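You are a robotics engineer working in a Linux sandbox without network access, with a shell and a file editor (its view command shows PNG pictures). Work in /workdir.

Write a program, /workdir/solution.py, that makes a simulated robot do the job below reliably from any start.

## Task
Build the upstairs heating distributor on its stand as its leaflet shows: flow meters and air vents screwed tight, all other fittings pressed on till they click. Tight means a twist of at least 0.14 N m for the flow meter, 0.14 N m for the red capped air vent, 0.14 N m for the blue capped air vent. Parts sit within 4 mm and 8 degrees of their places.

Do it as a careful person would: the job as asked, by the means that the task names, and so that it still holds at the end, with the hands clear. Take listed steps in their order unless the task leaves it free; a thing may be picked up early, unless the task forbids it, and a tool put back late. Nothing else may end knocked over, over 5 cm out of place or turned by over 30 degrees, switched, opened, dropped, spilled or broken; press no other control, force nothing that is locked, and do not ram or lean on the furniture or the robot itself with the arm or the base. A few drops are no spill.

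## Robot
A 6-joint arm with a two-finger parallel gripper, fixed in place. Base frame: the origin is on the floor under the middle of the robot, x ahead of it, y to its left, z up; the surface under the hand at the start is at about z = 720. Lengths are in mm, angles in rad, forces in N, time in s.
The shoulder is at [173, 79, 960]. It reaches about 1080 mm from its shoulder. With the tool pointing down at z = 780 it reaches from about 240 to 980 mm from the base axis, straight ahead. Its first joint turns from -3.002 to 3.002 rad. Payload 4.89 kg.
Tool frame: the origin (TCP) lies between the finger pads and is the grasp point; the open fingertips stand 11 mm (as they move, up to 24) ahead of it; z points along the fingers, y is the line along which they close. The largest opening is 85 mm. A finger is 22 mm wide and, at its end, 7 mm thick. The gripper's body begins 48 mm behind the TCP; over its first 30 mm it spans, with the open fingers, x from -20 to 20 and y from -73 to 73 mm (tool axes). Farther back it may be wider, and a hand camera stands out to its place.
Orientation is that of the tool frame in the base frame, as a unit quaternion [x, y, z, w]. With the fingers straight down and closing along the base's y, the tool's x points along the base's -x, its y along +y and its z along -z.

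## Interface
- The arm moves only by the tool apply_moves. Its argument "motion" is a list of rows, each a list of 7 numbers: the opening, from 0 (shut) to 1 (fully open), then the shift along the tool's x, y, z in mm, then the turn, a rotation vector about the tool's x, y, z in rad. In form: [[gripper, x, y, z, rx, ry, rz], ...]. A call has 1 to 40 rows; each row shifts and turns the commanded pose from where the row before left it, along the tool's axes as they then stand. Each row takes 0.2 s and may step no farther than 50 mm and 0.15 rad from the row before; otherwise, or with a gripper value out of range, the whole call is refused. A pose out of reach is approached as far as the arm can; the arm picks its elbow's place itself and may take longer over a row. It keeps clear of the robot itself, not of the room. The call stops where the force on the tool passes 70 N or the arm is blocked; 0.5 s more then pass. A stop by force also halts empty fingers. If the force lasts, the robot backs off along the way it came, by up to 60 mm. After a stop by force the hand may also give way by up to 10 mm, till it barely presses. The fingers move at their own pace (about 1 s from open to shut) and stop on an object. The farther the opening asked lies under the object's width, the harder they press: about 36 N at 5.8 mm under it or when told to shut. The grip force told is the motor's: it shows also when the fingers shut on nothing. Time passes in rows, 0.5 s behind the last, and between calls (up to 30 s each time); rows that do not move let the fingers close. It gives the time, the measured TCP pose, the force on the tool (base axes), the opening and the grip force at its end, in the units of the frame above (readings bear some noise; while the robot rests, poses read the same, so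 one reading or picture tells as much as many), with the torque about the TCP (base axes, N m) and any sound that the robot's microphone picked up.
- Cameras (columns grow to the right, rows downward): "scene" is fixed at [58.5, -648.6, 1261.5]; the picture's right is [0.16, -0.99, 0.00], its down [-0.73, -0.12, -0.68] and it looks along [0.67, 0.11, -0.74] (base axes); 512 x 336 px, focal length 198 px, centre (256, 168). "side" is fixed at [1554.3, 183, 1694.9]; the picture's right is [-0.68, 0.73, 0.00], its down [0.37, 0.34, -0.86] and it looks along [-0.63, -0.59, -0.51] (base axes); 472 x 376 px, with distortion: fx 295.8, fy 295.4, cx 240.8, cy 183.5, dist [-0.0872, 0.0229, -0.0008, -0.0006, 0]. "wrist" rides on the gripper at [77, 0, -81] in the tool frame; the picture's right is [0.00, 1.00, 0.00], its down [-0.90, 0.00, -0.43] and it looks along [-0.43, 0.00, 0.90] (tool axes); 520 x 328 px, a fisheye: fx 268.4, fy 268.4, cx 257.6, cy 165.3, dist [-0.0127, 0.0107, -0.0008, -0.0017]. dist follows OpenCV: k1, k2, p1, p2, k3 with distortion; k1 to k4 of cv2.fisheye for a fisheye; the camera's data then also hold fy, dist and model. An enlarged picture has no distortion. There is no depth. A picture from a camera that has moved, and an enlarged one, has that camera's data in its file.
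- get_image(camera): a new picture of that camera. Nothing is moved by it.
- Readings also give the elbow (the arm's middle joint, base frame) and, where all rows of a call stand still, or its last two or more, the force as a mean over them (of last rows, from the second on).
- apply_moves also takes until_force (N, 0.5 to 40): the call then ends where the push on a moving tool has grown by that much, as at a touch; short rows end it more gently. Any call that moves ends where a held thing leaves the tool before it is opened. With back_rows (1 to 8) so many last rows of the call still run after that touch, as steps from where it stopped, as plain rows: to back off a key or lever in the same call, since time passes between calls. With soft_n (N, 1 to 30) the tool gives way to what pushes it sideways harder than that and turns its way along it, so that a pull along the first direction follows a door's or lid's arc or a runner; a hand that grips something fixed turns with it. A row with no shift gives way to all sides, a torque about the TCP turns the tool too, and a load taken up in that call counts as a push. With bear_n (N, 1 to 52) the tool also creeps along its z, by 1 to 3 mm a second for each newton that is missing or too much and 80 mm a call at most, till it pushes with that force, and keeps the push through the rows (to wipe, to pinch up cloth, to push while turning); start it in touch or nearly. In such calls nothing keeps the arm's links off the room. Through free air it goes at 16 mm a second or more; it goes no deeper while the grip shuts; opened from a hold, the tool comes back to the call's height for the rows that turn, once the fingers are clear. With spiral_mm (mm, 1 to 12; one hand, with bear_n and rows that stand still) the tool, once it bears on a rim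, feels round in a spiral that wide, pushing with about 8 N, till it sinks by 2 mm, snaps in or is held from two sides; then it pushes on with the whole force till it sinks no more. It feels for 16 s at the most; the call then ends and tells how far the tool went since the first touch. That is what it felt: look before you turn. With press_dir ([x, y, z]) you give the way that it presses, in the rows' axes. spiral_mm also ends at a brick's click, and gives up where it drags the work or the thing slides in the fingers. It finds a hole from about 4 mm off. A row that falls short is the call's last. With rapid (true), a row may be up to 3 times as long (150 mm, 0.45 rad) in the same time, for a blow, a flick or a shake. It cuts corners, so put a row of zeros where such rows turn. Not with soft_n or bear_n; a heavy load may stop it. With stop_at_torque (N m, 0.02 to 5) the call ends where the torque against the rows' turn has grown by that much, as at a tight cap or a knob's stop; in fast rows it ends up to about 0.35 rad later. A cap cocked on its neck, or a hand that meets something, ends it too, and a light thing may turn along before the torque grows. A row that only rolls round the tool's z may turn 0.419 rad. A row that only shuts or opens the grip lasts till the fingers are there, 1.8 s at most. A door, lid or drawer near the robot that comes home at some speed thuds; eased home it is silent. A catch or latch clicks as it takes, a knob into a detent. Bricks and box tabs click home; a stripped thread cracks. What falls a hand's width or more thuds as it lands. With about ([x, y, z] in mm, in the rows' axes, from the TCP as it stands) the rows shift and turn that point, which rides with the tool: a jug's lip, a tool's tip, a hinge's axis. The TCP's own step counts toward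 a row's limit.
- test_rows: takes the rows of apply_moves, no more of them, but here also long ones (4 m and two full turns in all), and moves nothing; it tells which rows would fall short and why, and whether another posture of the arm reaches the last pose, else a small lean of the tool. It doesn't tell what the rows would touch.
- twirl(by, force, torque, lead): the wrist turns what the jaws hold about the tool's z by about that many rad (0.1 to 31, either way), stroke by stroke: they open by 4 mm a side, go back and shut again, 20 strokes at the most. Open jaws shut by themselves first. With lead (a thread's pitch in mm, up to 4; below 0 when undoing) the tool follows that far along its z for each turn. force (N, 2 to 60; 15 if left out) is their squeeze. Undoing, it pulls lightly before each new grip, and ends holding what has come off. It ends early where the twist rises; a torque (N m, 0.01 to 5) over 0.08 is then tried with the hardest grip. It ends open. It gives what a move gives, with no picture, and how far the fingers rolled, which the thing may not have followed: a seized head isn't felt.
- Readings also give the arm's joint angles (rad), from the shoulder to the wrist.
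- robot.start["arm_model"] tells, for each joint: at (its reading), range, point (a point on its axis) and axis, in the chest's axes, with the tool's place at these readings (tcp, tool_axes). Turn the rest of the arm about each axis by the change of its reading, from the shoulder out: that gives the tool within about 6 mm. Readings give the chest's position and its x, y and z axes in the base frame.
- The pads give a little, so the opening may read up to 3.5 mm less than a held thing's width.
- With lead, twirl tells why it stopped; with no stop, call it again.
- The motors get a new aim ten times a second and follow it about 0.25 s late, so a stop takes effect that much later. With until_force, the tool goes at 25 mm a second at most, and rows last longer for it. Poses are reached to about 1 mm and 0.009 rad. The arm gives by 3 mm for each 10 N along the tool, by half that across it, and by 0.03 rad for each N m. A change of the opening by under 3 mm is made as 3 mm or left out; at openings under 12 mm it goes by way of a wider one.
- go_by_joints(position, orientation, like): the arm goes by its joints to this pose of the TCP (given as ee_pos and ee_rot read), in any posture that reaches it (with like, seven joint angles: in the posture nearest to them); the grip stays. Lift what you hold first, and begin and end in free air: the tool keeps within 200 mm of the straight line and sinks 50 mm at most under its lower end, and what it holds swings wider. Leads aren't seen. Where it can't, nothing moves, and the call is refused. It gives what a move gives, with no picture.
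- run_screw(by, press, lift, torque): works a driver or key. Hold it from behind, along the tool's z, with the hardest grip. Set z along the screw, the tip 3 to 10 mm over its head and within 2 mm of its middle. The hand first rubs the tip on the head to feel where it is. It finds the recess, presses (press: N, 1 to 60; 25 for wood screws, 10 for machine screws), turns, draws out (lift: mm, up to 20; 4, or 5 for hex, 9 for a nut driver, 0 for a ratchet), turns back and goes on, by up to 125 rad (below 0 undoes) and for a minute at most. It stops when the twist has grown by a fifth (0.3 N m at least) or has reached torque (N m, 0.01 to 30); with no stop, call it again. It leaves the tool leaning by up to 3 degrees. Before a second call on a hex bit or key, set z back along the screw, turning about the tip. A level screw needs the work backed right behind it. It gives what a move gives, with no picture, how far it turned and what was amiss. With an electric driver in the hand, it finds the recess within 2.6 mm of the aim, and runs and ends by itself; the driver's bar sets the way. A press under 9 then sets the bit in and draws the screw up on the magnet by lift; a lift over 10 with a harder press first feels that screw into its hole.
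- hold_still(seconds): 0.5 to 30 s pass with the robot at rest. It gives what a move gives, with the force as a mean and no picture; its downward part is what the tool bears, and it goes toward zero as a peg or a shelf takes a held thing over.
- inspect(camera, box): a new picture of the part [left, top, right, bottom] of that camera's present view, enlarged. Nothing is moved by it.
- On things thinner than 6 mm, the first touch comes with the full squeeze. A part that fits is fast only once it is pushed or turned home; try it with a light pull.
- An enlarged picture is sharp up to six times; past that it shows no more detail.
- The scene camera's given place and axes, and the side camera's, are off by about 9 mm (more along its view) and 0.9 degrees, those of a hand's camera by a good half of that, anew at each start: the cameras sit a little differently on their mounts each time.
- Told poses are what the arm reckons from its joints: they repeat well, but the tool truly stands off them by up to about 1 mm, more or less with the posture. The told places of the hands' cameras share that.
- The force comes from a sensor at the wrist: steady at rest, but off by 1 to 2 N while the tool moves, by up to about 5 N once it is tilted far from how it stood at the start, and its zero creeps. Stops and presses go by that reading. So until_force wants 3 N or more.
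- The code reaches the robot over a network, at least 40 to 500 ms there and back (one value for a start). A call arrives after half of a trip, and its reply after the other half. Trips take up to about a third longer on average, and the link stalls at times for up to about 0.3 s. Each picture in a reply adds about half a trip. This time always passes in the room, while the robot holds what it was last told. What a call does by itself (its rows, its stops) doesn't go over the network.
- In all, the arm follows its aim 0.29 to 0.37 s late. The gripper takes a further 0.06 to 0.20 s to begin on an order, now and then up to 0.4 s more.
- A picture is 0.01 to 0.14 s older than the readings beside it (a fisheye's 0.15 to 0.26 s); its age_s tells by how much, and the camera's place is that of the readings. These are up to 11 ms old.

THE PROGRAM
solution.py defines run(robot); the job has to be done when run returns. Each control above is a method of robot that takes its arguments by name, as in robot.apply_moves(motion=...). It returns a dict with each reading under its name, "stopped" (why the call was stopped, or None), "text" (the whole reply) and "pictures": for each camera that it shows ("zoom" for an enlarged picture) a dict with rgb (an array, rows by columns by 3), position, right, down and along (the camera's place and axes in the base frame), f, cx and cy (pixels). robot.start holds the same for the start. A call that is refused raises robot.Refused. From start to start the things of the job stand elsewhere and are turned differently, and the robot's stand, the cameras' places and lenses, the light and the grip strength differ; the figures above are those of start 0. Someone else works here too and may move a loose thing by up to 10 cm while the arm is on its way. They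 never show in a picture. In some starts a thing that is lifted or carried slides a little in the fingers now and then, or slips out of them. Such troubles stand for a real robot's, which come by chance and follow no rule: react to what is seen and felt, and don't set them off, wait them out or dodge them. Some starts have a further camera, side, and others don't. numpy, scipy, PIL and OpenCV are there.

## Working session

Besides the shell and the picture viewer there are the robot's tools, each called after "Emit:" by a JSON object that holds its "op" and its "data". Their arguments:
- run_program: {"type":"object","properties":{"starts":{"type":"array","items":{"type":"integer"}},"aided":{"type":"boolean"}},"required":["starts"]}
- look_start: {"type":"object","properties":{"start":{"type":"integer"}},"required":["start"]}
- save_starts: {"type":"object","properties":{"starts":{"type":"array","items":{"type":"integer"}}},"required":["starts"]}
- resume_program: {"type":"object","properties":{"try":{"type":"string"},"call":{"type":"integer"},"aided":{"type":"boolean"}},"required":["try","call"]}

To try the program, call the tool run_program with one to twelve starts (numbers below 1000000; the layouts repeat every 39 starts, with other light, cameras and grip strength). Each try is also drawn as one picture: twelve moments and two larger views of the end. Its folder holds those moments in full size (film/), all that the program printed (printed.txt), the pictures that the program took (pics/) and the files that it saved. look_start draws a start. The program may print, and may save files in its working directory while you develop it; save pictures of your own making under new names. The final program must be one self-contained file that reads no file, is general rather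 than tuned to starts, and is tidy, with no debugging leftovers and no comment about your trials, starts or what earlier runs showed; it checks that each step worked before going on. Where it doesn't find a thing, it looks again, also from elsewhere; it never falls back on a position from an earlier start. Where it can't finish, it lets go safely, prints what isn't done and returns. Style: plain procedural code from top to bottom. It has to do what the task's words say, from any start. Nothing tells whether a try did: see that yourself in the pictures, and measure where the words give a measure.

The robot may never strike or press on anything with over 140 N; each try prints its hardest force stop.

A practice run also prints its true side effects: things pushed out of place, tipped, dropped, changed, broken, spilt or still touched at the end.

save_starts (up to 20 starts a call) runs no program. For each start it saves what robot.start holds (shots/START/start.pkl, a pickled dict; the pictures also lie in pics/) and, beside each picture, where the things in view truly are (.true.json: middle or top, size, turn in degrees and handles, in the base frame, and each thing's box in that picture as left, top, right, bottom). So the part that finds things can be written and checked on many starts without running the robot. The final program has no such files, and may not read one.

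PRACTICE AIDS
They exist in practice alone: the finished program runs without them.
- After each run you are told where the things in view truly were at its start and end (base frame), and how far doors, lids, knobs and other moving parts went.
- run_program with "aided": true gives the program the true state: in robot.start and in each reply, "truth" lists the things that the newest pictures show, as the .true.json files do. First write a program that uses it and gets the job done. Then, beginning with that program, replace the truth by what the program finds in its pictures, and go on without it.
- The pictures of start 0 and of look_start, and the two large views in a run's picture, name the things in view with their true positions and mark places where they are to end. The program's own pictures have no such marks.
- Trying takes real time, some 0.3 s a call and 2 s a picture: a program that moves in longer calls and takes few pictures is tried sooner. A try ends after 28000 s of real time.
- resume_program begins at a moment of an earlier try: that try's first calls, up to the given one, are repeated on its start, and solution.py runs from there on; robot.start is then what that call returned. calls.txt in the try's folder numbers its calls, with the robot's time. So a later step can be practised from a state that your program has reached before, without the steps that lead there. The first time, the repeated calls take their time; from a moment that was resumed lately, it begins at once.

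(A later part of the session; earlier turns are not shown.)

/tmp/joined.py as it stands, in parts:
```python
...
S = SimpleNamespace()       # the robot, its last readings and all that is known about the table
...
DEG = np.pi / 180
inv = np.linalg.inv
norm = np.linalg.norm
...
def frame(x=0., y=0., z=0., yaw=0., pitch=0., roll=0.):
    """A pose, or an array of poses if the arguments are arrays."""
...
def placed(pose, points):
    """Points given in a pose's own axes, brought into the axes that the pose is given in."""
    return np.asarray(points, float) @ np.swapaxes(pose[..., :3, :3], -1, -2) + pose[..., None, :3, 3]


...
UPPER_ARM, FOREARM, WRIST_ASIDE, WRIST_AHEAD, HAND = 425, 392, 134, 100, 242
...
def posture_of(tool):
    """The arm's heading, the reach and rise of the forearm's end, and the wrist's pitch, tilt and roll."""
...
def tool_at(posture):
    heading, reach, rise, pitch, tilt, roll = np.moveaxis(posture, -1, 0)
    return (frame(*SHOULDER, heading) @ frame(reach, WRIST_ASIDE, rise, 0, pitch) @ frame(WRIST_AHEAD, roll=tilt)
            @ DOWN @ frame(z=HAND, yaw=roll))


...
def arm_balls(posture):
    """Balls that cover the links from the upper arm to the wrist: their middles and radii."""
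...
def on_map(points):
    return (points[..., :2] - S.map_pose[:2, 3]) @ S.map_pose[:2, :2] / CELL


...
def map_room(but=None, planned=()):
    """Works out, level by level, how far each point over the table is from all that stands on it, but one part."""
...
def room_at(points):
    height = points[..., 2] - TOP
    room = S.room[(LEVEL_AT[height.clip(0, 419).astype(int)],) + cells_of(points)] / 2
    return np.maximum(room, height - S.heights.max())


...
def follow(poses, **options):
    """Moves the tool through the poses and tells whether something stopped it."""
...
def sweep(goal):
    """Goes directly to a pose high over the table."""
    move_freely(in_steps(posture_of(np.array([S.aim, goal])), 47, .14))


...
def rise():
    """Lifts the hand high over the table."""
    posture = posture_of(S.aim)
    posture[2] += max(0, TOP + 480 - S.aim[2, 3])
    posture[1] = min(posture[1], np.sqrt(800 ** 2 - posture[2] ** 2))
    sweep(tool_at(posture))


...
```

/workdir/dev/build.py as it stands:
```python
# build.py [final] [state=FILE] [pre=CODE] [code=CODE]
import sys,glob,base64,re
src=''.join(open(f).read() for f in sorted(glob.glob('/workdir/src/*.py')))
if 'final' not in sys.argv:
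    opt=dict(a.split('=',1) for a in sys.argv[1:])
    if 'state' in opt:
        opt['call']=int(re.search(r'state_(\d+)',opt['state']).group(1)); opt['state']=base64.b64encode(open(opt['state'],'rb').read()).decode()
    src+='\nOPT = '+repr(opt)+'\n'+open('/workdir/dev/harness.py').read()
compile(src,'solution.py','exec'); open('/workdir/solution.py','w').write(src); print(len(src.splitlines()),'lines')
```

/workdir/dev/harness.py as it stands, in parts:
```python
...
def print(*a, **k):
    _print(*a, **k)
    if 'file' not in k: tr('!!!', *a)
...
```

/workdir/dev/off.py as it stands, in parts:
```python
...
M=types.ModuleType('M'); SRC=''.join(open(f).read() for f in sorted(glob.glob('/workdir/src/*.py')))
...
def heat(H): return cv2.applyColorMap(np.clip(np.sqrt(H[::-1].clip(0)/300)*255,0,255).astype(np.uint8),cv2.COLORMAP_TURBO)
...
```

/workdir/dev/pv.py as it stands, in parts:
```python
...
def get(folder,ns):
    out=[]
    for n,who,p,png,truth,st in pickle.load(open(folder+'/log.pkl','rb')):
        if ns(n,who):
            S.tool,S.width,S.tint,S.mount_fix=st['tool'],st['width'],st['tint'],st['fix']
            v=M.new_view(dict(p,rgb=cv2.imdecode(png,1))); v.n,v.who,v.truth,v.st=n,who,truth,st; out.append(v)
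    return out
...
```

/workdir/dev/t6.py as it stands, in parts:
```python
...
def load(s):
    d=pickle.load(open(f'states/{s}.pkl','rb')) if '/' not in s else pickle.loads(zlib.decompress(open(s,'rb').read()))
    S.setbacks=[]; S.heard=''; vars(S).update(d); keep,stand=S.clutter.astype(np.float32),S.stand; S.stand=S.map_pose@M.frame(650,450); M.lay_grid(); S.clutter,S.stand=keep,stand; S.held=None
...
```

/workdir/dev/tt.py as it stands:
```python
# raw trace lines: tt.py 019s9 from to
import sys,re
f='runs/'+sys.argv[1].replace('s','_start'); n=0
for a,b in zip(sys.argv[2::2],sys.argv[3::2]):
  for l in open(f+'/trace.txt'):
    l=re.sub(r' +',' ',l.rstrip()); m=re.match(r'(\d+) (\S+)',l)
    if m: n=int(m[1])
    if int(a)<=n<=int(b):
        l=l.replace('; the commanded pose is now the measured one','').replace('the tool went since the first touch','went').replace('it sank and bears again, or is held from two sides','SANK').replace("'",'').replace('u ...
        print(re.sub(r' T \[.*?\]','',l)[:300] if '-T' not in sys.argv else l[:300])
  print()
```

Emit:
{"op": "run_program", "data": {"starts": [0,2,4,8,18], "aided": true}}

```text
start 0: the program ran to its end; ended at 10 s after 18 calls; force stops 0; side effects: none; picture: runs/020_start0/film.png
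truly, at the start (base frame, mm): flow bar middle [490.0, -372.0, 750.0], turned -135.0 degrees; return bar middle [445.0, -327.0, 750.0], turned -135.0 degrees; saddle clip middle [963.0, -417.0, 731.0], turned 85.0 degrees; saddle clip middle [695.0, -262.0, 731.0], turned 60.0 degrees; saddle clip middle [807.0, -136.0, 731.0], turned 30.0 degrees; saddle clip middle [656.0, -148.0, 731.0], turned -117.0 degrees; flow meter middle [431.0, -638.0, 733.0], turned 122.0 degrees; flow meter middle [438.0, -840.0, 733.0], turned 52.0 degrees; flow meter middle [258.0, -533.0, 733.0], turned -52.0 degrees; flow meter middle [314.0, -863.0, 733.0], turned -97.0 degrees; red capped air vent middle [334.0, -771.0, 735.0], turned 165.0 degrees; blue capped air vent middle [748.0, -78.0, 735.0], turned -161.0 degrees; valve actuator middle [515.0, -713.0, 740.0], turned 95.0 degrees; valve actuator middle [229.0, -783.0, 740.0], turned -26.0 degrees; valve actuator middle [601.0, -624.0, 740.0], turned 24.0 degrees; valve actuator middle [254.0, -628.0, 740.0], turned -104.0 degrees
truly, at the end (base frame, mm): flow bar middle [490.0, -372.0, 750.0], turned -135.0 degrees; return bar middle [445.0, -327.0, 750.0], turned -135.0 degrees; saddle clip middle [963.0, -417.0, 731.0], turned 85.0 degrees; saddle clip middle [695.0, -262.0, 731.0], turned 60.0 degrees; saddle clip middle [807.0, -136.0, 731.0], turned 30.0 degrees; saddle clip middle [656.0, -148.0, 731.0], turned -117.0 degrees; flow meter middle [431.0, -638.0, 733.0], turned 122.0 degrees; flow meter middle [438.0, -840.0, 733.0], turned 52.0 degrees; flow meter middle [258.0, -533.0, 733.0], turned -52.0 degrees; flow meter middle [314.0, -863.0, 733.0], turned -97.0 degrees; red capped air vent middle [334.0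, -771.0, 735.0], turned 165.0 degrees; blue capped air vent middle [748.0, -78.0, 735.0], turned -161.0 degrees; valve actuator middle [515.0, -713.0, 740.0], turned 95.0 degrees; valve actuator middle [229.0, -783.0, 740.0], turned -26.0 degrees; valve actuator middle [601.0, -624.0, 740.0], turned 24.0 degrees; valve actuator middle [254.0, -628.0, 740.0], turned -104.0 degrees
 -1.90 -2.02 -1.96 -2.08 -2.67 -2.67 -1.90 -1.90 | 2.20 2.26 2.20 2.20 2.20 2.20 1.43 2.26 | [0.1, -0.0, 960.1] {'at': [-0.95941, 0.16127, 0.0, 1.62089, 1.78216, 1.56992, -0.96063], 'range': [[-2.96706, 2.96706], [-1.65806, 1.95477], [0.0, 0.0], [0.03491, 2.86234], [-1.15192, 4.76475], [-2.96706, 2.96706], [-3.
filled 0 t 4.0 cpu 0 wall 14

start 2: the program ran to its end; ended at 11 s after 18 calls; force stops 0; side effects: none; picture: runs/020_start2/film.png
truly, at the start (base frame, mm): flow bar middle [677.0, -512.0, 750.0], turned 45.0 degrees; return bar middle [721.0, -556.0, 750.0], turned 45.0 degrees; saddle clip middle [483.0, -740.0, 731.0], turned 17.0 degrees; saddle clip middle [448.0, -557.0, 731.0], turned -154.0 degrees; saddle clip middle [341.0, -461.0, 731.0], turned -146.0 degrees; saddle clip middle [317.0, -639.0, 731.0], turned 82.0 degrees; flow meter middle [960.0, -266.0, 733.0], turned 157.0 degrees; flow meter middle [947.0, -380.0, 733.0], turned -134.0 degrees; flow meter middle [960.0, -129.0, 733.0], turned -143.0 degrees; flow meter middle [850.0, -181.0, 733.0], turned -6.0 degrees; red capped air vent middle [646.0, -117.0, 735.0], turned 36.0 degrees; blue capped air vent middle [263.0, -552.0, 735.0], turned 82.0 degrees; valve actuator middle [758.0, -102.0, 740.0], turned -68.0 degrees; valve actuator middle [723.0, 1.0, 740.0], turned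 -87.0 degrees; valve actuator middle [885.0, -345.0, 740.0], turned 17.0 degrees; valve actuator middle [734.0, -235.0, 740.0], turned 126.0 degrees
truly, at the end (base frame, mm): flow bar middle [677.0, -512.0, 750.0], turned 45.0 degrees; return bar middle [721.0, -556.0, 750.0], turned 45.0 degrees; saddle clip middle [483.0, -740.0, 731.0], turned 17.0 degrees; saddle clip middle [448.0, -557.0, 731.0], turned -154.0 degrees; saddle clip middle [341.0, -461.0, 731.0], turned -146.0 degrees; saddle clip middle [317.0, -639.0, 731.0], turned 82.0 degrees; flow meter middle [960.0, -266.0, 733.0], turned 157.0 degrees; flow meter middle [947.0, -380.0, 733.0], turned -134.0 degrees; flow meter middle [960.0, -129.0, 733.0], turned -143.0 degrees; flow meter middle [850.0, -181.0, 733.0], turned -6.0 degrees; red capped air vent middle [646.0, -117.0, 735.0], turned 36.0 degrees; blue capped air vent middle [263.0, -552.0, 735.0], turned 82.0 degrees; valve actuator middle [758.0, -102.0, 740.0], turned -68.0 degrees; valve actuator middle [723.0, 1.0, 740.0], turned -87.0 degrees; valve actuator middle [885.0, -345.0, 740.0], turned 17.0 degrees; valve actuator middle [734.0, -235.0, 740.0], turned 126.0 degrees
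 -1.90 -2.02 -1.96 -2.08 -2.67 -2.67 -1.90 -1.90 | 2.20 2.26 2.20 2.20 2.20 2.20 1.43 2.20 | [0.1, 0.0, 960.1] {'at': [-0.18553, 0.11711, 0.0, 1.65091, 1.76837, 1.57045, -0.18535], 'range': [[-2.96706, 2.96706], [-1.65806, 1.95477], [0.0, 0.0], [0.03491, 2.86234], [-1.15192, 4.76475], [-2.96706, 2.96706], [-3.
filled 0 t 3.5 cpu 0 wall 14

start 4: the program ran to its end; ended at 4 s after 18 calls; force stops 0; side effects: none; picture: runs/020_start4/film.png
truly, at the start (base frame, mm): flow bar middle [510.0, -216.0, 750.0], turned -90.0 degrees; return bar middle [447.0, -216.0, 750.0], turned -90.0 degrees; saddle clip middle [781.0, -112.0, 731.0], turned 155.0 degrees; saddle clip middle [781.0, -1.0, 731.0], turned 106.0 degrees; saddle clip middle [661.0, 68.0, 731.0], turned 89.0 degrees; saddle clip middle [803.0, 171.0, 731.0], turned 104.0 degrees; flow meter middle [608.0, -545.0, 733.0], turned -171.0 degrees; flow meter middle [463.0, -487.0, 733.0], turned -92.0 degrees; flow meter middle [402.0, -481.0, 733.0], turned 128.0 degrees; flow meter middle [688.0, -582.0, 733.0], turned 154.0 degrees; red capped air vent middle [719.0, -484.0, 735.0], turned 132.0 degrees; blue capped air vent middle [667.0, 119.0, 735.0], turned -165.0 degrees; valve actuator middle [783.0, -391.0, 740.0], turned 10.0 degrees; valve actuator middle [447.0, -644.0, 740.0], turned 116.0 degrees; valve actuator middle [652.0, -687.0, 740.0], turned 145.0 degrees; valve actuator middle [524.0, -500.0, 740.0], turned 134.0 degrees
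truly, at the end (base frame, mm): flow bar middle [510.0, -216.0, 750.0], turned -90.0 degrees; return bar middle [447.0, -216.0, 750.0], turned -90.0 degrees; saddle clip middle [781.0, -112.0, 731.0], turned 155.0 degrees; saddle clip middle [781.0, -1.0, 731.0], turned 106.0 degrees; saddle clip middle [661.0, 68.0, 731.0], turned 89.0 degrees; saddle clip middle [803.0, 171.0, 731.0], turned 104.0 degrees; flow meter middle [608.0, -545.0, 733.0], turned -171.0 degrees; flow meter middle [463.0, -487.0, 733.0], turned -92.0 degrees; flow meter middle [402.0, -481.0, 733.0], turned 128.0 degrees; flow meter middle [688.0, -582.0, 733.0], turned 154.0 degrees; red capped air vent middle [719.0, -484.0, 735.0], turned 132.0 degrees; blue capped air vent middle [667.0, 119.0, 735.0], turned -165.0 degrees; valve actuator middle [783.0, -391.0, 740.0], turned 10.0 degrees; valve actuator middle [447.0, -644.0, 740.0], turned 116.0 degrees; valve actuator middle [652.0, -687.0, 740.0], turned 145.0 degrees; valve actuator middle [524.0, -500.0, 740.0], turned 134.0 degrees
 -1.90 -2.02 -1.96 -2.08 -2.67 -2.67 -1.90 -1.96 | 2.20 2.26 2.20 2.20 2.20 2.20 1.43 2.20 | [0.0, -0.0, 960.1] {'at': [-0.02286, -0.0288, 0.0, 1.80432, 1.77517, 1.57115, -0.02234], 'range': [[-2.96706, 2.96706], [-1.65806, 1.95477], [0.0, 0.0], [0.03491, 2.86234], [-1.15192, 4.76475], [-2.96706, 2.96706], [-3.
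filled 0 t 3.1 cpu 0 wall 12

start 8: the program ran to its end; ended at 11 s after 18 calls; force stops 0; side effects: none; picture: runs/020_start8/film.png
truly, at the start (base frame, mm): flow bar middle [641.0, -476.0, 750.0], turned 45.0 degrees; return bar middle [686.0, -521.0, 750.0], turned 45.0 degrees; saddle clip middle [486.0, -735.0, 731.0], turned 8.0 degrees; saddle clip middle [408.0, -647.0, 731.0], turned -131.0 degrees; saddle clip middle [355.0, -399.0, 731.0], turned 109.0 degrees; saddle clip middle [278.0, -591.0, 731.0], turned 101.0 degrees; flow meter middle [756.0, -187.0, 733.0], turned -33.0 degrees; flow meter middle [905.0, -323.0, 733.0], turned 104.0 degrees; flow meter middle [587.0, -174.0, 733.0], turned -118.0 degrees; flow meter middle [830.0, -23.0, 733.0], turned 26.0 degrees; red capped air vent middle [771.0, 14.0, 735.0], turned 14.0 degrees; blue capped air vent middle [417.0, -561.0, 735.0], turned -4.0 degrees; valve actuator middle [600.0, -54.0, 740.0], turned 39.0 degrees; valve actuator middle [661.0, -109.0, 740.0], turned 179.0 degrees; valve actuator middle [879.0, -225.0, 740.0], turned 85.0 degrees; valve actuator middle [869.0, -102.0, 740.0], turned -80.0 degrees
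truly, at the end (base frame, mm): flow bar middle [641.0, -476.0, 750.0], turned 45.0 degrees; return bar middle [686.0, -521.0, 750.0], turned 45.0 degrees; saddle clip middle [486.0, -735.0, 731.0], turned 8.0 degrees; saddle clip middle [408.0, -647.0, 731.0], turned -131.0 degrees; saddle clip middle [355.0, -399.0, 731.0], turned 109.0 degrees; saddle clip middle [278.0, -591.0, 731.0], turned 101.0 degrees; flow meter middle [756.0, -187.0, 733.0], turned -33.0 degrees; flow meter middle [905.0, -323.0, 733.0], turned 104.0 degrees; flow meter middle [587.0, -174.0, 733.0], turned -118.0 degrees; flow meter middle [830.0, -23.0, 733.0], turned 26.0 degrees; red capped air vent middle [771.0, 14.0, 735.0], turned 14.0 degrees; blue capped air vent middle [417.0, -561.0, 735.0], turned -4.0 degrees; valve actuator middle [600.0, -54.0, 740.0], turned 39.0 degrees; valve actuator middle [661.0, -109.0, 740.0], turned 179.0 degrees; valve actuator middle [879.0, -225.0, 740.0], turned 85.0 degrees; valve actuator middle [869.0, -102.0, 740.0], turned -80.0 degrees
 -1.90 -2.02 -1.96 -2.08 -2.67 -2.67 -1.90 -1.96 | 2.20 2.26 2.20 2.20 2.20 2.20 1.43 2.20 | [-0.0, -0.0, 960.2] {'at': [-1.28788, 0.07418, 0.0, 1.68005, 1.75423, 1.57097, -1.28945], 'range': [[-2.96706, 2.96706], [-1.65806, 1.95477], [0.0, 0.0], [0.03491, 2.86234], [-1.15192, 4.76475], [-2.96706, 2.96706], [-3.
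filled 0 t 4.8 cpu 0 wall 15

start 18: the program ran to its end; ended at 9 s after 18 calls; force stops 0; side effects: none; picture: runs/020_start18/film.png
truly, at the start (base frame, mm): flow bar middle [559.0, -66.0, 750.0], turned -90.0 degrees; return bar middle [496.0, -66.0, 750.0], turned -90.0 degrees; saddle clip middle [809.0, 303.0, 731.0], turned -139.0 degrees; saddle clip middle [757.0, 193.0, 731.0], turned 41.0 degrees; saddle clip middle [614.0, 14.0, 731.0], turned -3.0 degrees; saddle clip middle [819.0, 134.0, 731.0], turned -170.0 degrees; flow meter middle [795.0, -374.0, 733.0], turned -37.0 degrees; flow meter middle [818.0, -48.0, 733.0], turned 61.0 degrees; flow meter middle [497.0, -442.0, 733.0], turned -177.0 degrees; flow meter middle [643.0, -391.0, 733.0], turned 6.0 degrees; red capped air vent middle [541.0, -319.0, 735.0], turned -27.0 degrees; blue capped air vent middle [519.0, 334.0, 735.0], turned 129.0 degrees; valve actuator middle [823.0, -129.0, 740.0], turned 64.0 degrees; valve actuator middle [637.0, -459.0, 740.0], turned -137.0 degrees; valve actuator middle [502.0, -385.0, 740.0], turned -177.0 degrees; valve actuator middle [694.0, -538.0, 740.0], turned -18.0 degrees
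truly, at the end (base frame, mm): flow bar middle [559.0, -66.0, 750.0], turned -90.0 degrees; return bar middle [496.0, -66.0, 750.0], turned -90.0 degrees; saddle clip middle [809.0, 303.0, 731.0], turned -139.0 degrees; saddle clip middle [757.0, 193.0, 731.0], turned 41.0 degrees; saddle clip middle [614.0, 14.0, 731.0], turned -3.0 degrees; saddle clip middle [819.0, 134.0, 731.0], turned -170.0 degrees; flow meter middle [795.0, -374.0, 733.0], turned -37.0 degrees; flow meter middle [818.0, -48.0, 733.0], turned 61.0 degrees; flow meter middle [497.0, -442.0, 733.0], turned -177.0 degrees; flow meter middle [643.0, -391.0, 733.0], turned 6.0 degrees; red capped air vent middle [541.0, -319.0, 735.0], turned -27.0 degrees; blue capped air vent middle [519.0, 334.0, 735.0], turned 129.0 degrees; valve actuator middle [823.0, -129.0, 740.0], turned 64.0 degrees; valve actuator middle [637.0, -459.0, 740.0], turned -137.0 degrees; valve actuator middle [502.0, -385.0, 740.0], turned -177.0 degrees; valve actuator middle [694.0, -538.0, 740.0], turned -18.0 degrees
 -1.90 -2.02 -1.96 -2.08 -2.67 -2.67 -1.90 -1.96 | 2.20 2.26 2.20 2.20 2.20 2.20 1.43 2.20 | [-0.0, 0.0, 960.0] {'at': [-0.9245, 0.06615, 0.0, 1.7647, 1.8312, 1.5708, -0.92468], 'range': [[-2.96706, 2.96706], [-1.65806, 1.95477], [0.0, 0.0], [0.03491, 2.86234], [-1.15192, 4.76475], [-2.96706, 2.96706], [-3.0543
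filled 0 t 4.0 cpu 0 wall 13
```

```bash
cd /workdir && python dev/tv.py runs/019_start13 | cut -c1-200 | grep -v "^     " | sed 's/stopped in row 3: it sank and bears again, or is held from two sides; the commanded pose is now the measured one/SANK/' | awk 'NR<16 || NR>36'
```

```text
  45 clip to spot c13.7 w 55 16 sw15 from [-233.9 -76.2] to [-410. -60.] ^0.6 w54.4 ^0.2
  57 clip to spot c16.6 w 20 16 sw22 from [-210.1 6.8] to [-400. 200.] ^0.4 w20.0 ^-0.5
= 67 flow bar
  69 flow bar final c0.4 w 32 16 sw7 from [-33.1 -150.3] to [-0. 45.] ^1.3 w32.0 ^-0.4
  bar True[-0.3 45.4 62.] flow bar: [0.6 -0.2 -3.5]
= 83 return bar
  85 return bar final c0.1 w 32 16 sw7 from [-33.8 -214.1] to [-0. -45.] ^0.1 w32.0 ^0.3
  bar True[0.1 -45. 29.5] return bar: [0.4 0.6 -4.]
= 99 clip
  101 clip final c3.0 w 55 16 sw0 from [-408.9 -60.] to [-113.9 -45.5] ^-0.7 w54.4 heard: snap STOP ^-1.1
= 111 clip
  113 clip final c3.1 w 55 16 sw0 from [-330.7 -80.4] to [114.1 -44.5] ^-0.3 w54.4 heard: snap STOP ^-0.6
= 123 clip
  125 clip final c3.1 w 55 16 sw0 from [-400. 200.] to [-114.3 45.5]
  291 meter final c0.0 w 26 16 sw0 from [291.3 181.3] to [24.7 45.3] ^-0.5 w25.6 ^13.1 spiral25.6  [0.8, 0.5, -6.6] stopped in row 3: it sank and bears again, or is held from two sides; the commanded 
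= 304 meter
  306 meter to spot c32.9 w 26 16 sw112 from [193.7 -86.4] to [264.2 -8.4] ^-0.1 w25.9 ^-0.0
  318 meter to spot c12.3 w 26 16 sw60 from [272.5 19.7] to [270. 30.] ^0.2 w25.6 ^0.1
  330 meter final c0.0 w 26 16 sw0 from [270.5 29.5] to [74.7 45.3] ^0.1 w25.6 ^6.3
= 342 actuator
  344 actuator to spot c34.6 w 40 16 sw98 from [420. -50.4] to [256.5 19.6] ^0.3 w39.6 ^-0.2
  356 actuator to spot c13.1 w 40 16 sw38 from [281. 27.6] to [270. 30.] ^-0.6 w39.6 ^-0.0
  368 actuator final c0.0 w 40 16 sw0 from [269.8 30.] to [-74.9 -45.3] ^-0.0 w39.2 ^1.8 spiral39.2  [-2.6, 0.1, 0.1]
  377 !!! Setback: the actuator did not find its stud. ^0.6
  384 actuator final c0.0 w 40 16 sw0 from [268.2 30.3] to [-74.9 -45.3] ^-0.5 w39.6 ^2.2 spiral39.6  [1.7, 2.8, 0.0]
  393 !!! Setback: the actuator did not find its stud. ^0.4
  400 actuator final c0.0 w 40 16 sw0 from [269.1 30.7] to [-74.9 -45.3] ^-0.4 w39.6 ^10.5 spiral39.6  [1.0, -1.9, 0.3] stopped in row 3: it sank and bears again, or is held from two sides; the comman
= 415 actuator
  417 actuator to spot c35.2 w 40 16 sw98 from [224.1 -208.6] to [251.2 2.4] ^-0.3 w39.6 ^-0.3
  429 actuator to spot c13.2 w 40 16 sw45 from [268.4 20.8] to [270. 90.] ^-0.4 w39.2 ^0.4
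  441 actuator final c0.0 w 40 16 sw0 from [271.1 90.] to [-24.9 -45.1] ^-0.0 w39.2 ^2.0 spiral39.2  [-1.0, 1.4, 0.2] stopped in row 3: it sank and bears again, or is held from two sides; the commande
= 454 actuator
  456 actuator to spot c35.9 w 51.5 16 sw60 from [306.3 -200.] to [249.6 4.3] ^8.8
  460 !!! Setback: a finger met something beside the actuator.
  463 actuator to spot c38.9 w 51.5 16 sw120 from [305.9 -200.1] to [249.6 4.3] ^8.2
  467 !!! Setback: a finger met something beside the actuator.
  470 actuator to spot c40.4 w 40 16 sw120 from [306.6 -200.5] to [244.5 96.6] ^29.0
  474 !!! Setback: a finger met something beside the actuator.
  477 actuator to spot c39.1 w 40 16 sw112 from [305.8 -199.8] to [244.5 96.6] ^32.8
  481 !!! Setback: a finger met something beside the actuator.
  484 actuator to spot c41.6 w 40 16 sw90 from [306.1 -200.1] to [249.6 4.3] ^1.8 w38.3 the upper arm leant on something, up to 32 N hardest press of base, trunk or arm so far: 78 N stops so far: 2 ^2
  496 actuator to spot c13.2 w 40 16 sw38 from [269.9 18.9] to [270. 30.] ^0.6 w39.6 hardest press of base, trunk or arm so far: 78 N stops so far: 2 ^0.4
  508 actuator final c0.0 w 40 16 sw0 from [270.4 30.4] to [25.1 -44.9] ^-0.3 w39.2 hardest press of base, trunk or arm so far: 78 N stops so far: 2 ^1.8 spiral39.2  [-2.5, -0.4, 0.3] hardest press of
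= 521 actuator
  549 !!! Not done: a actuator could not be put on.
  549 !!! filled 15 t 1805.6 cpu 101 wall 1363
```

```bash
cd /workdir && python dev/tt.py 019s13 125 140 456 490 521 528 | cut -c1-250; cat > /tmp/d3.py <<'EOF'
import sys; sys.path.insert(0,'dev')
from pv import *
for f,ns in (('019_start13',(456,488)),):
  for v in get('runs/'+f,lambda n,w:ns[0]-1<=n<=ns[-1]+1):
    p=M.posture_of(v.tool); print(f,v.n,v.who,v.tool[:3,3],p[:3],np.degrees(p[3:]))
EOF
python /tmp/d3.py
```

```text
125 recheck/look_at/picture picture
 recheck True clip:  [-1.3 -0.4 -0.5] yaw -120.0 vs -120 tilt 0 vs 0
--- move clip final cost 3.1 w 55 16 swing 0 from [-400. 200. 11.5] to [-114.3 45.5 78.5]
126 take/travel 1 t 276.6 [240.2, -451.5, 803.8] F [-0.7, 0.4, 0.7] w 71.3
127 take/picture picture
!!! Setback: the clip is no longer where it was.
128 recover/back_off 5 t 279.1 [240.3, -451.3, 863.7] F [-0.5, -0.3, -0.6] w 71.3
129 recheck/look_at/travel 24 t 285.1 [237.4, -458.7, 830.5] F [-0.5, -0.2, 0.5] w 85.1
130 recheck/look_at/picture picture
 recheck True clip:  [ 3.8 6.6 -0.5] yaw -121.0 vs 60 tilt 0 vs 0
--- move clip final cost 4.4 w 55 16 swing 15 from [-340. 236.3 11.5] to [-114.3 45.5 78.5]
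131 take/travel 3 t 287.8 [255.9, -386.7, 807.5] F [-0.2, 0.8, 0.3] w 71.3
132 take/picture picture
133 take 1 t 289.5 [258.8, -380.1, 797.4] F [-0.9, 0.5, 0.4] w 71.3
134 take/lower 9 {uf: 7} t 292.7 [258.4, -380.7, 748.0] F [-0.9, 1.4, 0.0] w 71.3
 above 0.4
135 take/grip 1 t 294.7 [258.4, -380.7, 748.2] F [-1.2, 1.4, 0.0] w 54.4
136 take/back_off 5 t 296.5 [258.5, -380.4, 807.3] F [-0.8, 1.0, -0.5] w 54.4
137 press_on/bring/travel 11 t 299.7 [549.5, -360.6, 857.1] F [-0.5, 1.3, 0.2] w 54.4
138 press_on/lower 16 {uf: 22} t 303.9 [548.6, -363.7, 826.6] F [-3.2, -0.1, 1.2] w 54.4 heard: snap STOP
 above -0.1
139 press_on/let_go/grip 1 t 305.1 [548.9, -362.2, 825.9] F [-0.5, 1.1, 0.5] w 64.4
140 press_on/back_off 5 t 306.8 [548.9, -361.8, 885.8] F [-0.9, 0.8, -0.6] w 64.4
=== checkpoint 140 clip cpu 42 wall 303

456 recheck/look_at/picture picture
 recheck True actuator:  [-0.9 -0.1 0. ] yaw 52.0 vs 53 tilt 91 vs 90
--- move actuator to spot cost 35.9 w 51.5 16 swing 60 from [ 306.3 -200. 20. ] to [249.6 4.3 20. ]
457 take/travel 9 t 1625.1 [1018.5, -232.0, 810.0] F [-1.0, 0.8, 0.5] w 67.1
458 take/picture picture
459 take 1 t 1626.7 [1018.6, -232.4, 799.8] F [0.3, 1.0, 0.5] w 67.1
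460 take/lower 9 {uf: 7} t 1629.8 [1019.9, -232.9, 758.2] F [0.3, 1.0, 1.5] w 67.1 the upper arm leant on something, up to 59 N hardest press of base, trunk or arm so far: 59 N
 above 8.8
!!! Setback: a finger met something beside the actuator.
461 recover/back_off 5 t 1631.6 [1019.1, -232.5, 810.2] F [-0.1, 1.0, 0.5] w 67.1 the upper arm leant on something, up to 59 N hardest press of base, trunk or arm so far: 59 N
462 recheck/look_at/travel 9 t 1634.9 [984.7, -254.9, 830.3] F [-0.2, 2.6, 0.1] w 85.1 hardest press of base, trunk or arm so far: 59 N
463 recheck/look_at/picture picture
 recheck True actuator:  [-0.6 0.3 0. ] yaw 52.0 vs 52 tilt 91 vs 90
--- move actuator to spot cost 38.9 w 51.5 16 swing 120 from [ 305.9 -200.1 20. ] to [249.6 4.3 20. ]
464 take/travel 9 t 1638.7 [1018.8, -232.9, 810.8] F [0.4, 0.5, 0.2] w 67.1 hardest press of base, trunk or arm so far: 59 N
465 take/picture picture
466 take 1 t 1640.3 [1018.5, -232.8, 799.7] F [0.5, 0.8, 0.4] w 67.1 hardest press of base, trunk or arm so far: 59 N
467 take/lower 9 {uf: 7} t 1643.5 [1020.0, -233.6, 757.6] F [0.4, 1.1, 0.8] w 67.1 the upper arm leant on something, up to 64 N hardest press of base, trunk or arm so far: 64 N
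 above 8.2
!!! Setback: a finger met something beside the actuator.
468 recover/back_off 5 t 1645.2 [1018.9, -232.7, 809.2] F [0.2, 0.5, 0.3] w 67.1 the upper arm leant on something, up to 64 N hardest press of base, trunk or arm so far: 64 N
469 recheck/look_at/travel 13 t 1649.4 [970.6, -231.9, 824.6] F [0.1, 1.7, 0.5] w 85.1 hardest press of base, trunk or arm so far: 64 N
470 recheck/look_at/picture picture
 recheck True actuator:  [-1.4 0. 0. ] yaw 52.0 vs 53 tilt 91 vs 90
--- move actuator to spot cost 40.4 w 40 16 swing 120 from [ 306.6 -200.5 20. ] to [244.5 96.6 20. ]
471 take/travel 2 t 1651.8 [1003.4, -228.5, 815.4] F [-0.8, 2.8, 0.4] w 56.3 hardest press of base, trunk or arm so far: 64 N
472 take/picture picture
473 take 1 t 1653.4 [1004.7, -230.4, 806.6] F [-0.5, 2.7, 1.1] w 56.3 hardest press of base, trunk or arm so far: 64 N
474 take/lower 9 {uf: 7} t 1657.3 [1019.5, -238.4, 788.2] F [-0.1, 2.5, 0.5] w 56.3 the upper arm leant on something, up to 76 N hardest press of base, trunk or arm so far: 76 N stops so far: 1 stopped in row 9: the arm was blocked (upper arm on some
 above 29.0
!!! Setback: a finger met something beside the actuator.
475 recover/back_off 5 t 1659.1 [1006.9, -228.6, 845.3] F [-0.5, 2.4, 0.3] w 56.3 the upper arm leant on something, up to 43 N hardest press of base, trunk or arm so far: 76 N stops so far: 1
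476 recheck/look_at/travel 25 t 1665.6 [995.0, -203.8, 830.5] F [0.6, 0.2, 0.4] w 85.1 hardest press of base, trunk or arm so far: 76 N stops so far: 1
477 recheck/look_at/picture picture
 recheck True actuator:  [-0.3 0.1 0. ] yaw 52.0 vs 52 tilt 91 vs 90
--- move actuator to spot cost 39.1 w 40 16 swing 112 from [ 305.8 -199.8 20. ] to [244.5 96.6 20. ]
478 take/travel 5 t 1668.8 [1004.0, -227.3, 817.5] F [-0.7, 3.0, 0.1] w 56.3 hardest press of base, trunk or arm so far: 76 N stops so far: 1
479 take/picture picture
480 take 1 t 1670.4 [1006.1, -228.8, 807.4] F [-0.4, 2.1, 1.4] w 56.3 hardest press of base, trunk or arm so far: 76 N stops so far: 1
481 take/lower 9 {uf: 7} t 1674.0 [1019.7, -236.0, 793.1] F [-0.3, 2.1, 0.4] w 56.3 the upper arm leant on something, up to 78 N hardest press of base, trunk or arm so far: 78 N stops so far: 2 stopped in row 9: the arm was blocked (upper arm on some
 above 32.8
!!! Setback: a finger met something beside the actuator.
482 recover/back_off 5 t 1675.7 [1005.6, -226.1, 850.2] F [-0.1, 2.0, 0.2] w 56.3 the upper arm leant on something, up to 33 N hardest press of base, trunk or arm so far: 78 N stops so far: 2
483 recheck/look_at/travel 24 t 1682.1 [982.9, -222.6, 830.3] F [0.5, 0.9, 1.0] w 85.1 hardest press of base, trunk or arm so far: 78 N stops so far: 2
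484 recheck/look_at/picture picture
 recheck True actuator:  [-0.8 0.1 0. ] yaw 52.0 vs 53 tilt 91 vs 90
--- move actuator to spot cost 41.6 w 40 16 swing 90 from [ 306.1 -200.1 20. ] to [249.6 4.3 20. ]
485 take/travel 3 t 1684.7 [993.2, -209.5, 811.0] F [0.1, 0.7, 0.5] w 56.3 hardest press of base, trunk or arm so far: 78 N stops so far: 2
486 take/picture picture
487 take 1 t 1686.3 [997.4, -213.2, 801.0] F [0.2, 1.5, 0.6] w 56.3 hardest press of base, trunk or arm so far: 78 N stops so far: 2
488 take/lower 9 {uf: 7} t 1689.5 [1018.6, -228.3, 761.2] F [0.2, 0.6, 0.2] w 56.3 the upper arm leant on something, up to 32 N hardest press of base, trunk or arm so far: 78 N stops so far: 2
 above 1.8
489 take/grip 1 t 1691.5 [1018.3, -228.3, 761.4] F [0.3, 0.4, 1.2] w 38.3 the upper arm leant on something, up to 32 N hardest press of base, trunk or arm so far: 78 N stops so far: 2
490 take/back_off 5 t 1693.2 [993.4, -210.1, 809.4] F [0.2, 0.7, -0.4] w 38.3 the upper arm leant on something, up to 26 N hardest press of base, trunk or arm so far: 78 N stops so far: 2

521 press_on/back_off 5 t 1774.0 [711.9, -325.8, 883.3] F [-0.4, 1.4, 0.2] w 49.1 hardest press of base, trunk or arm so far: 78 N stops so far: 2
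=== checkpoint 521 actuator cpu 93 wall 1322
522 recheck/look_at/travel 15 t 1778.7 [1040.2, -158.4, 825.0] F [-0.6, 0.8, 0.9] w 85.1 hardest press of base, trunk or arm so far: 78 N stops so far: 2
523 recheck/look_at/picture picture
 recheck True actuator:  [-0.2 -0.2 0. ] yaw -93.0 vs -94 tilt 91 vs 90
524 recheck/look_at/travel 1 t 1780.7 [1039.8, -159.4, 824.7] F [-0.7, 0.8, 1.1] w 85.1 hardest press of base, trunk or arm so far: 78 N stops so far: 2
525 recheck/look_at/picture picture
 recheck True actuator:  [0. 0. 0.] yaw -93.0 vs -94 tilt 91 vs 90
526 recheck/look_at/travel 1 t 1782.8 [1039.8, -159.4, 824.7] F [-0.7, 0.8, 1.1] w 85.1 hardest press of base, trunk or arm so far: 78 N stops so far: 2
527 recheck/look_at/picture picture
 recheck True actuator:  [ 0.2 -0. 0. ] yaw -93.0 vs -94 tilt 91 vs 90
528 recheck/look_at/travel 1 t 1785.0 [1039.8, -159.4, 824.7] F [-0.8, 0.9, 1.0] w 85.1 hardest press of base, trunk or arm so far: 78 N stops so far: 2

019_start13 456 recheck/look_at/picture [ 983.1 -254.6  829.5] [ -0.52 784.25  62.41] [-12.    25.47  59.23]
019_start13 458 take/picture [1018.5 -232.   810. ] [ -0.34 778.85  11.52] [-28.74  -8.96  15.81]
019_start13 463 recheck/look_at/picture [ 984.7 -254.9  830.3] [ -0.52 784.98  62.8 ] [-12.32  25.25  59.7 ]
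019_start13 465 take/picture [1018.8 -232.9  810.8] [ -0.33 779.57  12.2 ] [-28.73  -9.22  15.88]
019_start13 470 recheck/look_at/picture [ 970.6 -231.9  824.6] [ -0.47 711.92  11.14] [-31.11  16.95 106.8 ]
019_start13 472 take/picture [1003.4 -228.5  815.4] [ -0.49 771.75  23.82] [-20.03  26.95 100.14]
019_start13 477 recheck/look_at/picture [ 995.  -203.8  830.5] [ -0.27 777.55  46.74] [-21.69 -18.55 -83.86]
019_start13 479 take/picture [1004.  -227.3  817.5] [ -0.46 776.52  39.17] [-19.5   19.49 -78.75]
019_start13 484 recheck/look_at/picture [ 982.9 -222.6  830.3] [ -0.41 733.57  34.81] [-28.13   7.38 109.49]
019_start13 486 take/picture [ 993.2 -209.5  811. ] [ -0.32 749.37  12.29] [-28.72  -9.46 106.67]
```

View /workdir/runs/019_start13/film.png

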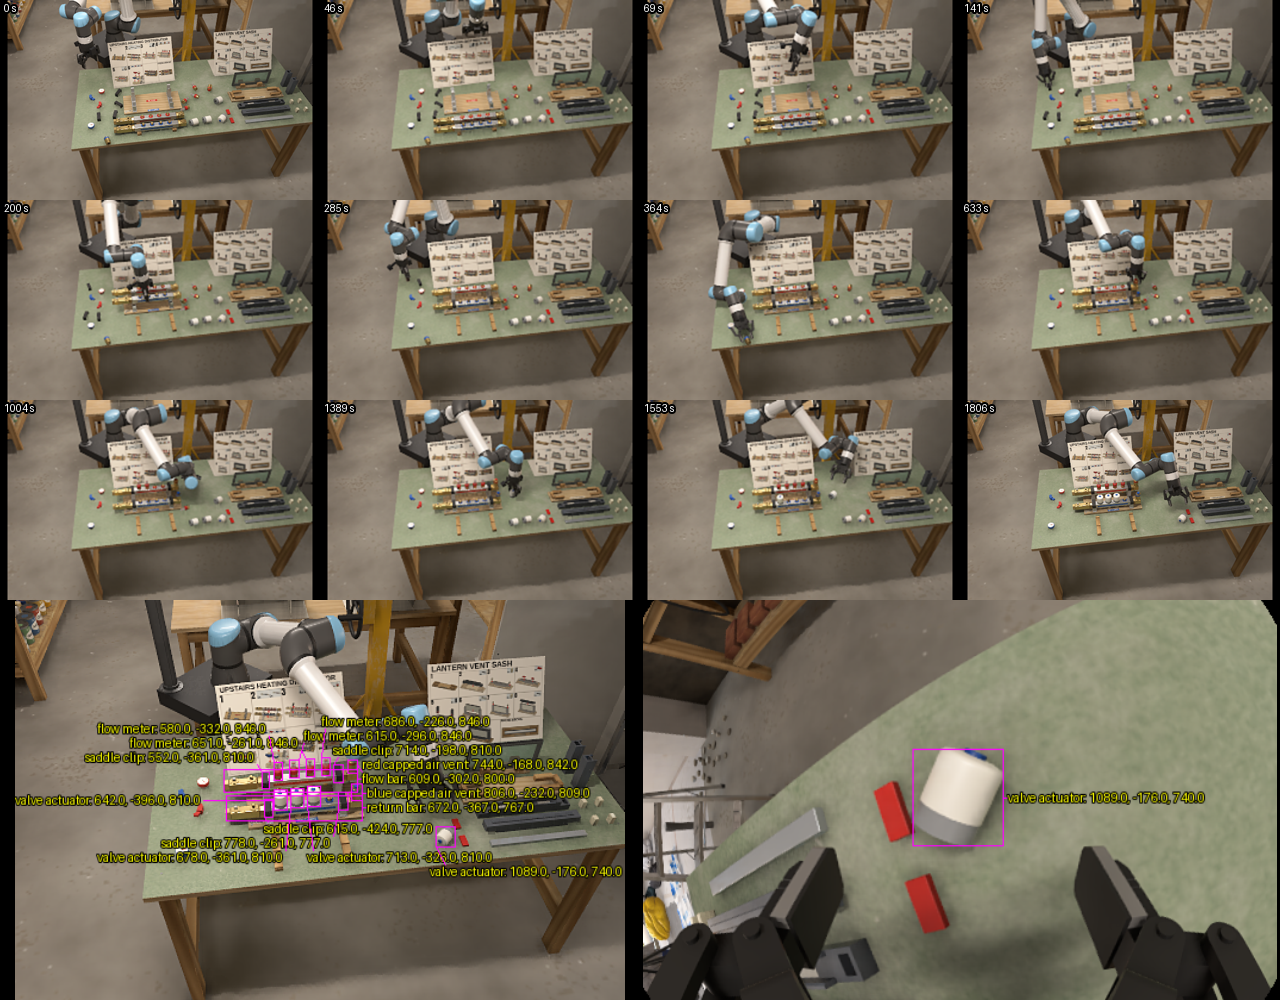

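```bash
cd /workdir && ls runs/019_start13/*.bin | tail -4; cat > /tmp/d4.py <<'EOF'
import sys; sys.path.insert(0,'dev')
from t6 import *
from pv import get
load('runs/019_start13/state_0454.bin'); M.map_room()
V=get('runs/019_start13',lambda n,w:n in (458,472,479,486))
im=heat(S.heights)[::-1].copy()
for v,pos,col in zip(V,([1019.9,-232.9,758.2],[1019.5,-238.4,788.2],[1019.7,-236.0,793.1],[1018.6,-228.3,761.2]),((255,255,255),(255,0,255),(0,255,255),(0,0,0))):
    T=v.tool.copy(); T[:3,3]=pos; p=M.posture_of(T); L,r=M.arm_balls(p)
    print(p[:3],(M.room_at(L)-r).round()); print(np.c_[M.placed(np.linalg.inv(S.stand),L)[[3,4,5,6,7,8,9,24]],r[[3,4,5,6,7,8,9,24]]].round().tolist())
    for c,rr in zip(M.on_map(L),r): cv2.circle(im,tuple(int(x) for x in c),int(rr/2.5),col,1)
cv2.imwrite('view/a.png',cv2.resize(im[::-1],None,fx=2,fy=2,interpolation=cv2.INTER_NEAREST))
g=M.placed(np.linalg.inv(S.stand),S.grid[(S.clutter>230)]); print(g[g[:,0]<400].min(0),g[g[:,0]<400].max(0),S.clutter.max())
EOF
python /tmp/d4.py
```

```text
runs/019_start13/state_0342.bin
runs/019_start13/state_0415.bin
runs/019_start13/state_0454.bin
runs/019_start13/state_0521.bin
[ -0.34 780.41 -40.28] [66. 66. 66. 66. 58. 30. 14. 16. 70. 66. 76. 78. 78. 78. 50. 36. 26. 61. 34. 28. 43. 57. 58. 80. 25.]
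[[24.0, 484.0, 299.0, 62.0], [42.0, 447.0, 309.0, 62.0], [60.0, 409.0, 318.0, 62.0], [78.0, 372.0, 328.0, 62.0], [96.0, 335.0, 338.0, 62.0], [-22.0, 278.0, 338.0, 50.0], [-6.0, 245.0, 324.0, 50.0], [35.0, 305.0, 338.0, 64.0]]
[ -0.49 790.43  -3.32] [66. 66. 66. 62. 32. 14. 16. 40. 76. 78. 78. 78. 78. 78. 66. 64. 78. 78. 78. 80. 80. 80. 80. 76. 51.]
[[-5.0, 450.0, 301.0, 62.0], [7.0, 411.0, 311.0, 62.0], [19.0, 371.0, 321.0, 62.0], [31.0, 332.0, 331.0, 62.0], [43.0, 292.0, 342.0, 62.0], [-82.0, 254.0, 342.0, 50.0], [-71.0, 218.0, 331.0, 50.0], [-22.0, 272.0, 342.0, 64.0]]
[ -0.46 794.32  14.8 ] [66. 66. 66. 66. 38. 18. 16. 56. 78. 78. 78. 78. 78. 78. 78. 78. 78. 78. 78. 80. 80. 80. 80. 80. 64.]
[[1.0, 457.0, 302.0, 62.0], [15.0, 418.0, 312.0, 62.0], [28.0, 379.0, 322.0, 62.0], [41.0, 340.0, 333.0, 62.0], [54.0, 301.0, 343.0, 62.0], [-70.0, 259.0, 343.0, 50.0], [-58.0, 223.0, 334.0, 50.0], [-10.0, 279.0, 343.0, 64.0]]
[ -0.33 778.   -37.65] [66. 66. 66. 66. 62. 39. 24. 26. 78. 65. 74. 78. 78. 78. 50. 36. 34. 62. 44. 38. 54. 67. 63. 80. 34.]
[[24.0, 486.0, 302.0, 62.0], [42.0, 449.0, 312.0, 62.0], [60.0, 412.0, 323.0, 62.0], [79.0, 375.0, 333.0, 62.0], [97.0, 338.0, 343.0, 62.0], [-21.0, 280.0, 343.0, 50.0], [-5.0, 247.0, 329.0, 50.0], [36.0, 308.0, 343.0, 64.0]]
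[-247.5  297.5    0. ] [185. 350.   0.] 266.0
```

View /workdir/view/a.png

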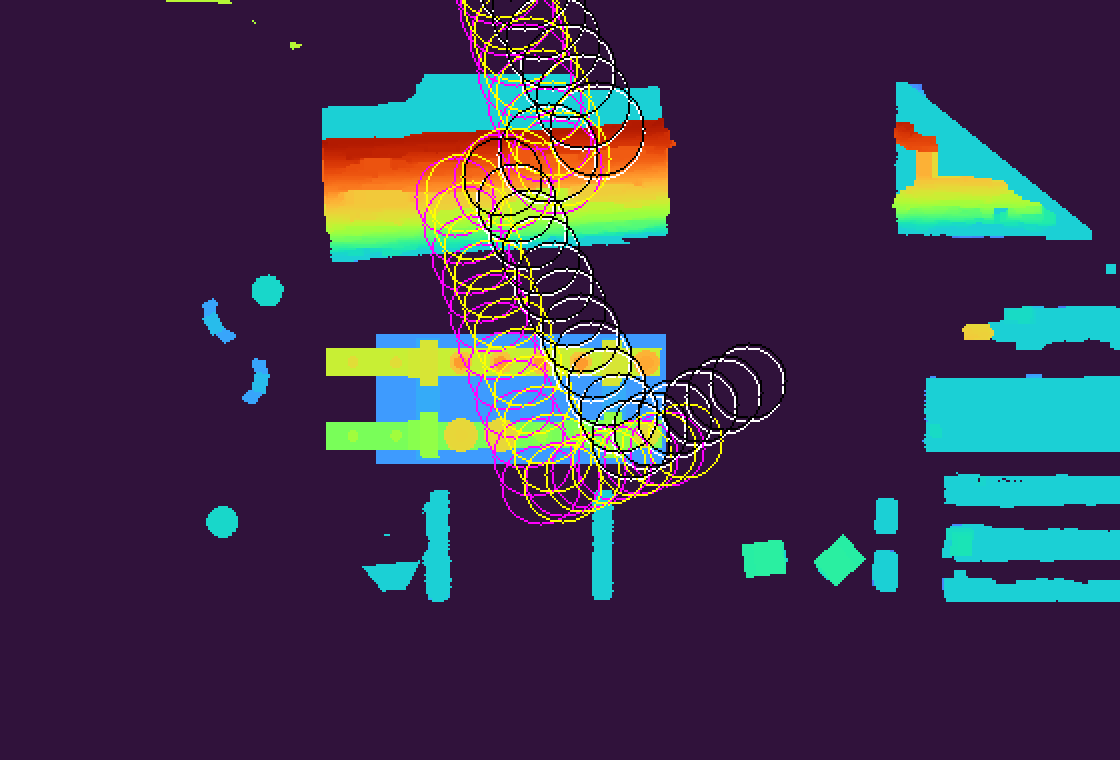

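```bash
cd /workdir && cat dev/lay.py | head -20; python - <<'EOF'
import json,glob,numpy as np,sys
sys.path.insert(0,'dev')
from off import *
for s in range(39):
    T={}
    for f in glob.glob(f'shots/{s}/**/*.true.json',recursive=True):
        d=json.load(open(f)); d=d if isinstance(d,list) else d.get('things',d)
        for x in d: T[x['name'],tuple(x['centre'])]=x
    T=list(T.values())
    if not T: print(s,'none'); continue
    fb=[x for x in T if x['name']=='flow bar'][0]; st=M.frame(*fb['centre'][:2],720,np.radians(fb['yaw']))@M.frame(34,150)
    sp=lambda c:M.placed(np.linalg.inv(st),[c])[0,:2].round().astype(int).tolist()
    R=sorted([(round(np.linalg.norm((x['centre']-M.SHOULDER)[:2])),x['name'].split()[-1][:4],sp(x['centre'])) for x in T],reverse=True)
    print(s,len(T),'base',sp(M.SHOULDER),round(fb['yaw']),*[r for r in R if r[0]>925])
EOF
```

```text
import json,glob,numpy as np,pickle
def things(s):
    T=[]
    for f in glob.glob(f'/workdir/shots/{s}/pics/*.true.json'):
        for t in json.load(open(f))['things']:
            if not any(t['name']==u['name'] and np.allclose(t['centre'],u['centre'],atol=2) for u in T): T.append(t)
    return T
if __name__=='__main__':
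    import collections
    for s in range(39):
        T=things(s)
        d=pickle.load(open(f'/workdir/shots/{s}/start.pkl','rb'))
        fb=[t for t in T if t['name']=='flow bar'][0]; rb=[t for t in T if t['name']=='return bar'][0]
        a=np.radians(fb['yaw']); R=np.array([[np.cos(a),np.sin(a)],[-np.sin(a),np.cos(a)]]); c=np.array(fb['centre'][:2])
        print(s,len(T),fb['centre'],fb['yaw'],rb['yaw'],(R@(np.array(rb['centre'][:2])-c)).round(),'base',(R@(np.array([60,0])-c)).round(),'ee',(R@(np.array(d['ee_pos'][:2])-c)).round(), 'rmax',max(round(np.hypot(t['centre'][0]-60,t['centre'][1])) for t in T),'rmin',min(round(np.hypot(t['centre'][0]-60,t['centre'][1])) for t in T), dict(collections.Counter((t['name'][:6],t['tilt']) for t in T if t['tilt'] not in (0,91))))
    print(set((t['name'],tuple(t['size'])) for s in range(39) for t in things(s)))
0 16 base [7, -717] -135 (995, 'clip', [-337, 216])
1 16 base [-108, 648] 45 (961, 'actu', [297, -224]) (941, 'vent', [-465, -223])
2 16 base [-108, 648] 45 (965, 'mete', [250, -248]) (938, 'mete', [340, -176])
3 16 base [-58, 648] 45 (948, 'mete', [394, -186]) (942, 'mete', [267, -237])
4 16 base [-250, -600] -90
5 16 base [-257, 598] 45 (970, 'mete', [372, -140]) (930, 'mete', [412, -47])
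6 16 base [-58, 648] 45 (971, 'vent', [378, -221])
7 16 base [-158, 598] 45 (986, 'actu', [370, -234]) (927, 'vent', [363, -169])
8 16 base [-108, 597] 45
9 16 base [-58, 648] 45 (949, 'mete', [382, -193]) (940, 'mete', [301, -221])
10 16 base [-158, 598] 45 (995, 'mete', [416, -214]) (929, 'actu', [233, -244])
11 16 base [-158, 548] 45
12 16 base [-208, 598] 45 (985, 'mete', [308, -241]) (960, 'actu', [221, -261])
13 16 base [-208, 648] 45 (1044, 'actu', [395, -204]) (991, 'actu', [305, -199]) (958, 'actu', [223, -208]) (938, 'actu', [419, -50])
14 16 base [-208, 598] 45 (968, 'mete', [372, -177]) (939, 'vent', [411, -108]) (936, 'actu', [245, -221])
15 16 base [-108, 597] 45
16 16 base [-208, 598] 45
17 16 base [-108, 698] 45 (1033, 'actu', [386, -209]) (1027, 'actu', [298, -245]) (979, 'mete', [81, -263])
18 16 base [-100, -649] -90
19 16 base [-58, 699] 45 (990, 'mete', [308, -221]) (973, 'clip', [-343, -231])
20 16 base [-158, 699] 45 (1045, 'mete', [231, -271]) (1002, 'actu', [399, -134]) (1001, 'vent', [310, -186]) (948, 'actu', [434, -41])
21 16 base [-258, 597] 45 (1007, 'mete', [344, -210]) (970, 'actu', [397, -117])
22 16 base [-108, 698] 45 (980, 'mete', [317, -185]) (976, 'vent', [401, -135]) (971, 'actu', [219, -216])
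23 16 base [-208, 648] 45 (1021, 'actu', [402, -171]) (953, 'mete', [306, -155])
24 16 base [-158, 598] 45 (943, 'vent', [386, -171])
25 16 base [-108, 598] 45 (956, 'mete', [373, -228])
26 16 base [-158, 598] 45 (970, 'mete', [354, -226])
27 16 base [-108, 597] 45
28 16 base [-58, 598] 45
29 16 base [-58, 699] 45 (1002, 'vent', [-400, -243]) (964, 'actu', [374, -163]) (926, 'mete', [437, -84])
30 16 base [-158, 699] 45 (1014, 'actu', [221, -242]) (984, 'mete', [304, -170]) (945, 'actu', [438, -34])
31 16 base [-108, 648] 45 (975, 'mete', [301, -236]) (936, 'mete', [413, -129])
32 16 base [-58, 598] 45
33 16 base [-50, -699] -90 (952, 'mete', [279, 194])
34 16 base [-158, 648] 45 (975, 'vent', [345, -187]) (936, 'mete', [260, -190]) (931, 'mete', [452, -56])
35 16 base [-208, 648] 45 (1014, 'actu', [245, -260])
36 16 base [-200, 631] 90 (966, 'vent', [404, -123]) (960, 'mete', [93, -283])
37 16 base [-208, 648] 45 (1051, 'actu', [356, -239]) (1017, 'mete', [198, -284]) (963, 'actu', [382, -113]) (952, 'mete', [224, -200]) (943, 'actu', [305, -144])
38 16 base [-58, 598] 45 (930, 'actu', [372, -226])
```

```bash
cd /workdir && cat > /tmp/pre.py <<'EOF'
def probe():
    rise(); out=[]
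    def post(h,slope):
        e=UPPER_ARM*np.array([np.cos(slope),np.sin(slope)]); dz=50-e[1]
        return np.array([h,e[0]+np.sqrt(FOREARM**2-dz**2),50,-35*DEG,0,0])
    for h in (-.12,-.2,-.28,-.34,-.42,-.5,-.7,-.9,-1.1):
        sweep(tool_at(post(h,30*DEG))); sweep(tool_at(post(h,20*DEG)))
        for s in np.arange(19.7,10,-.3):
            follow(tool_at(post(h,s*DEG))[None])
            if 'leant' in S.reply['text']: break
        out.append((h,round(s,1),round(90-np.degrees(S.reply['joint angles'][1]),2),[l[:50] for l in S.reply['text'].split('\n') if 'leant' in l]))
        sweep(tool_at(post(h,30*DEG)))
    print(out)
survey=probe; assemble=lambda:0
EOF
python dev/build.py pre="$(cat /tmp/pre.py)"
```

```text
1504 lines
```

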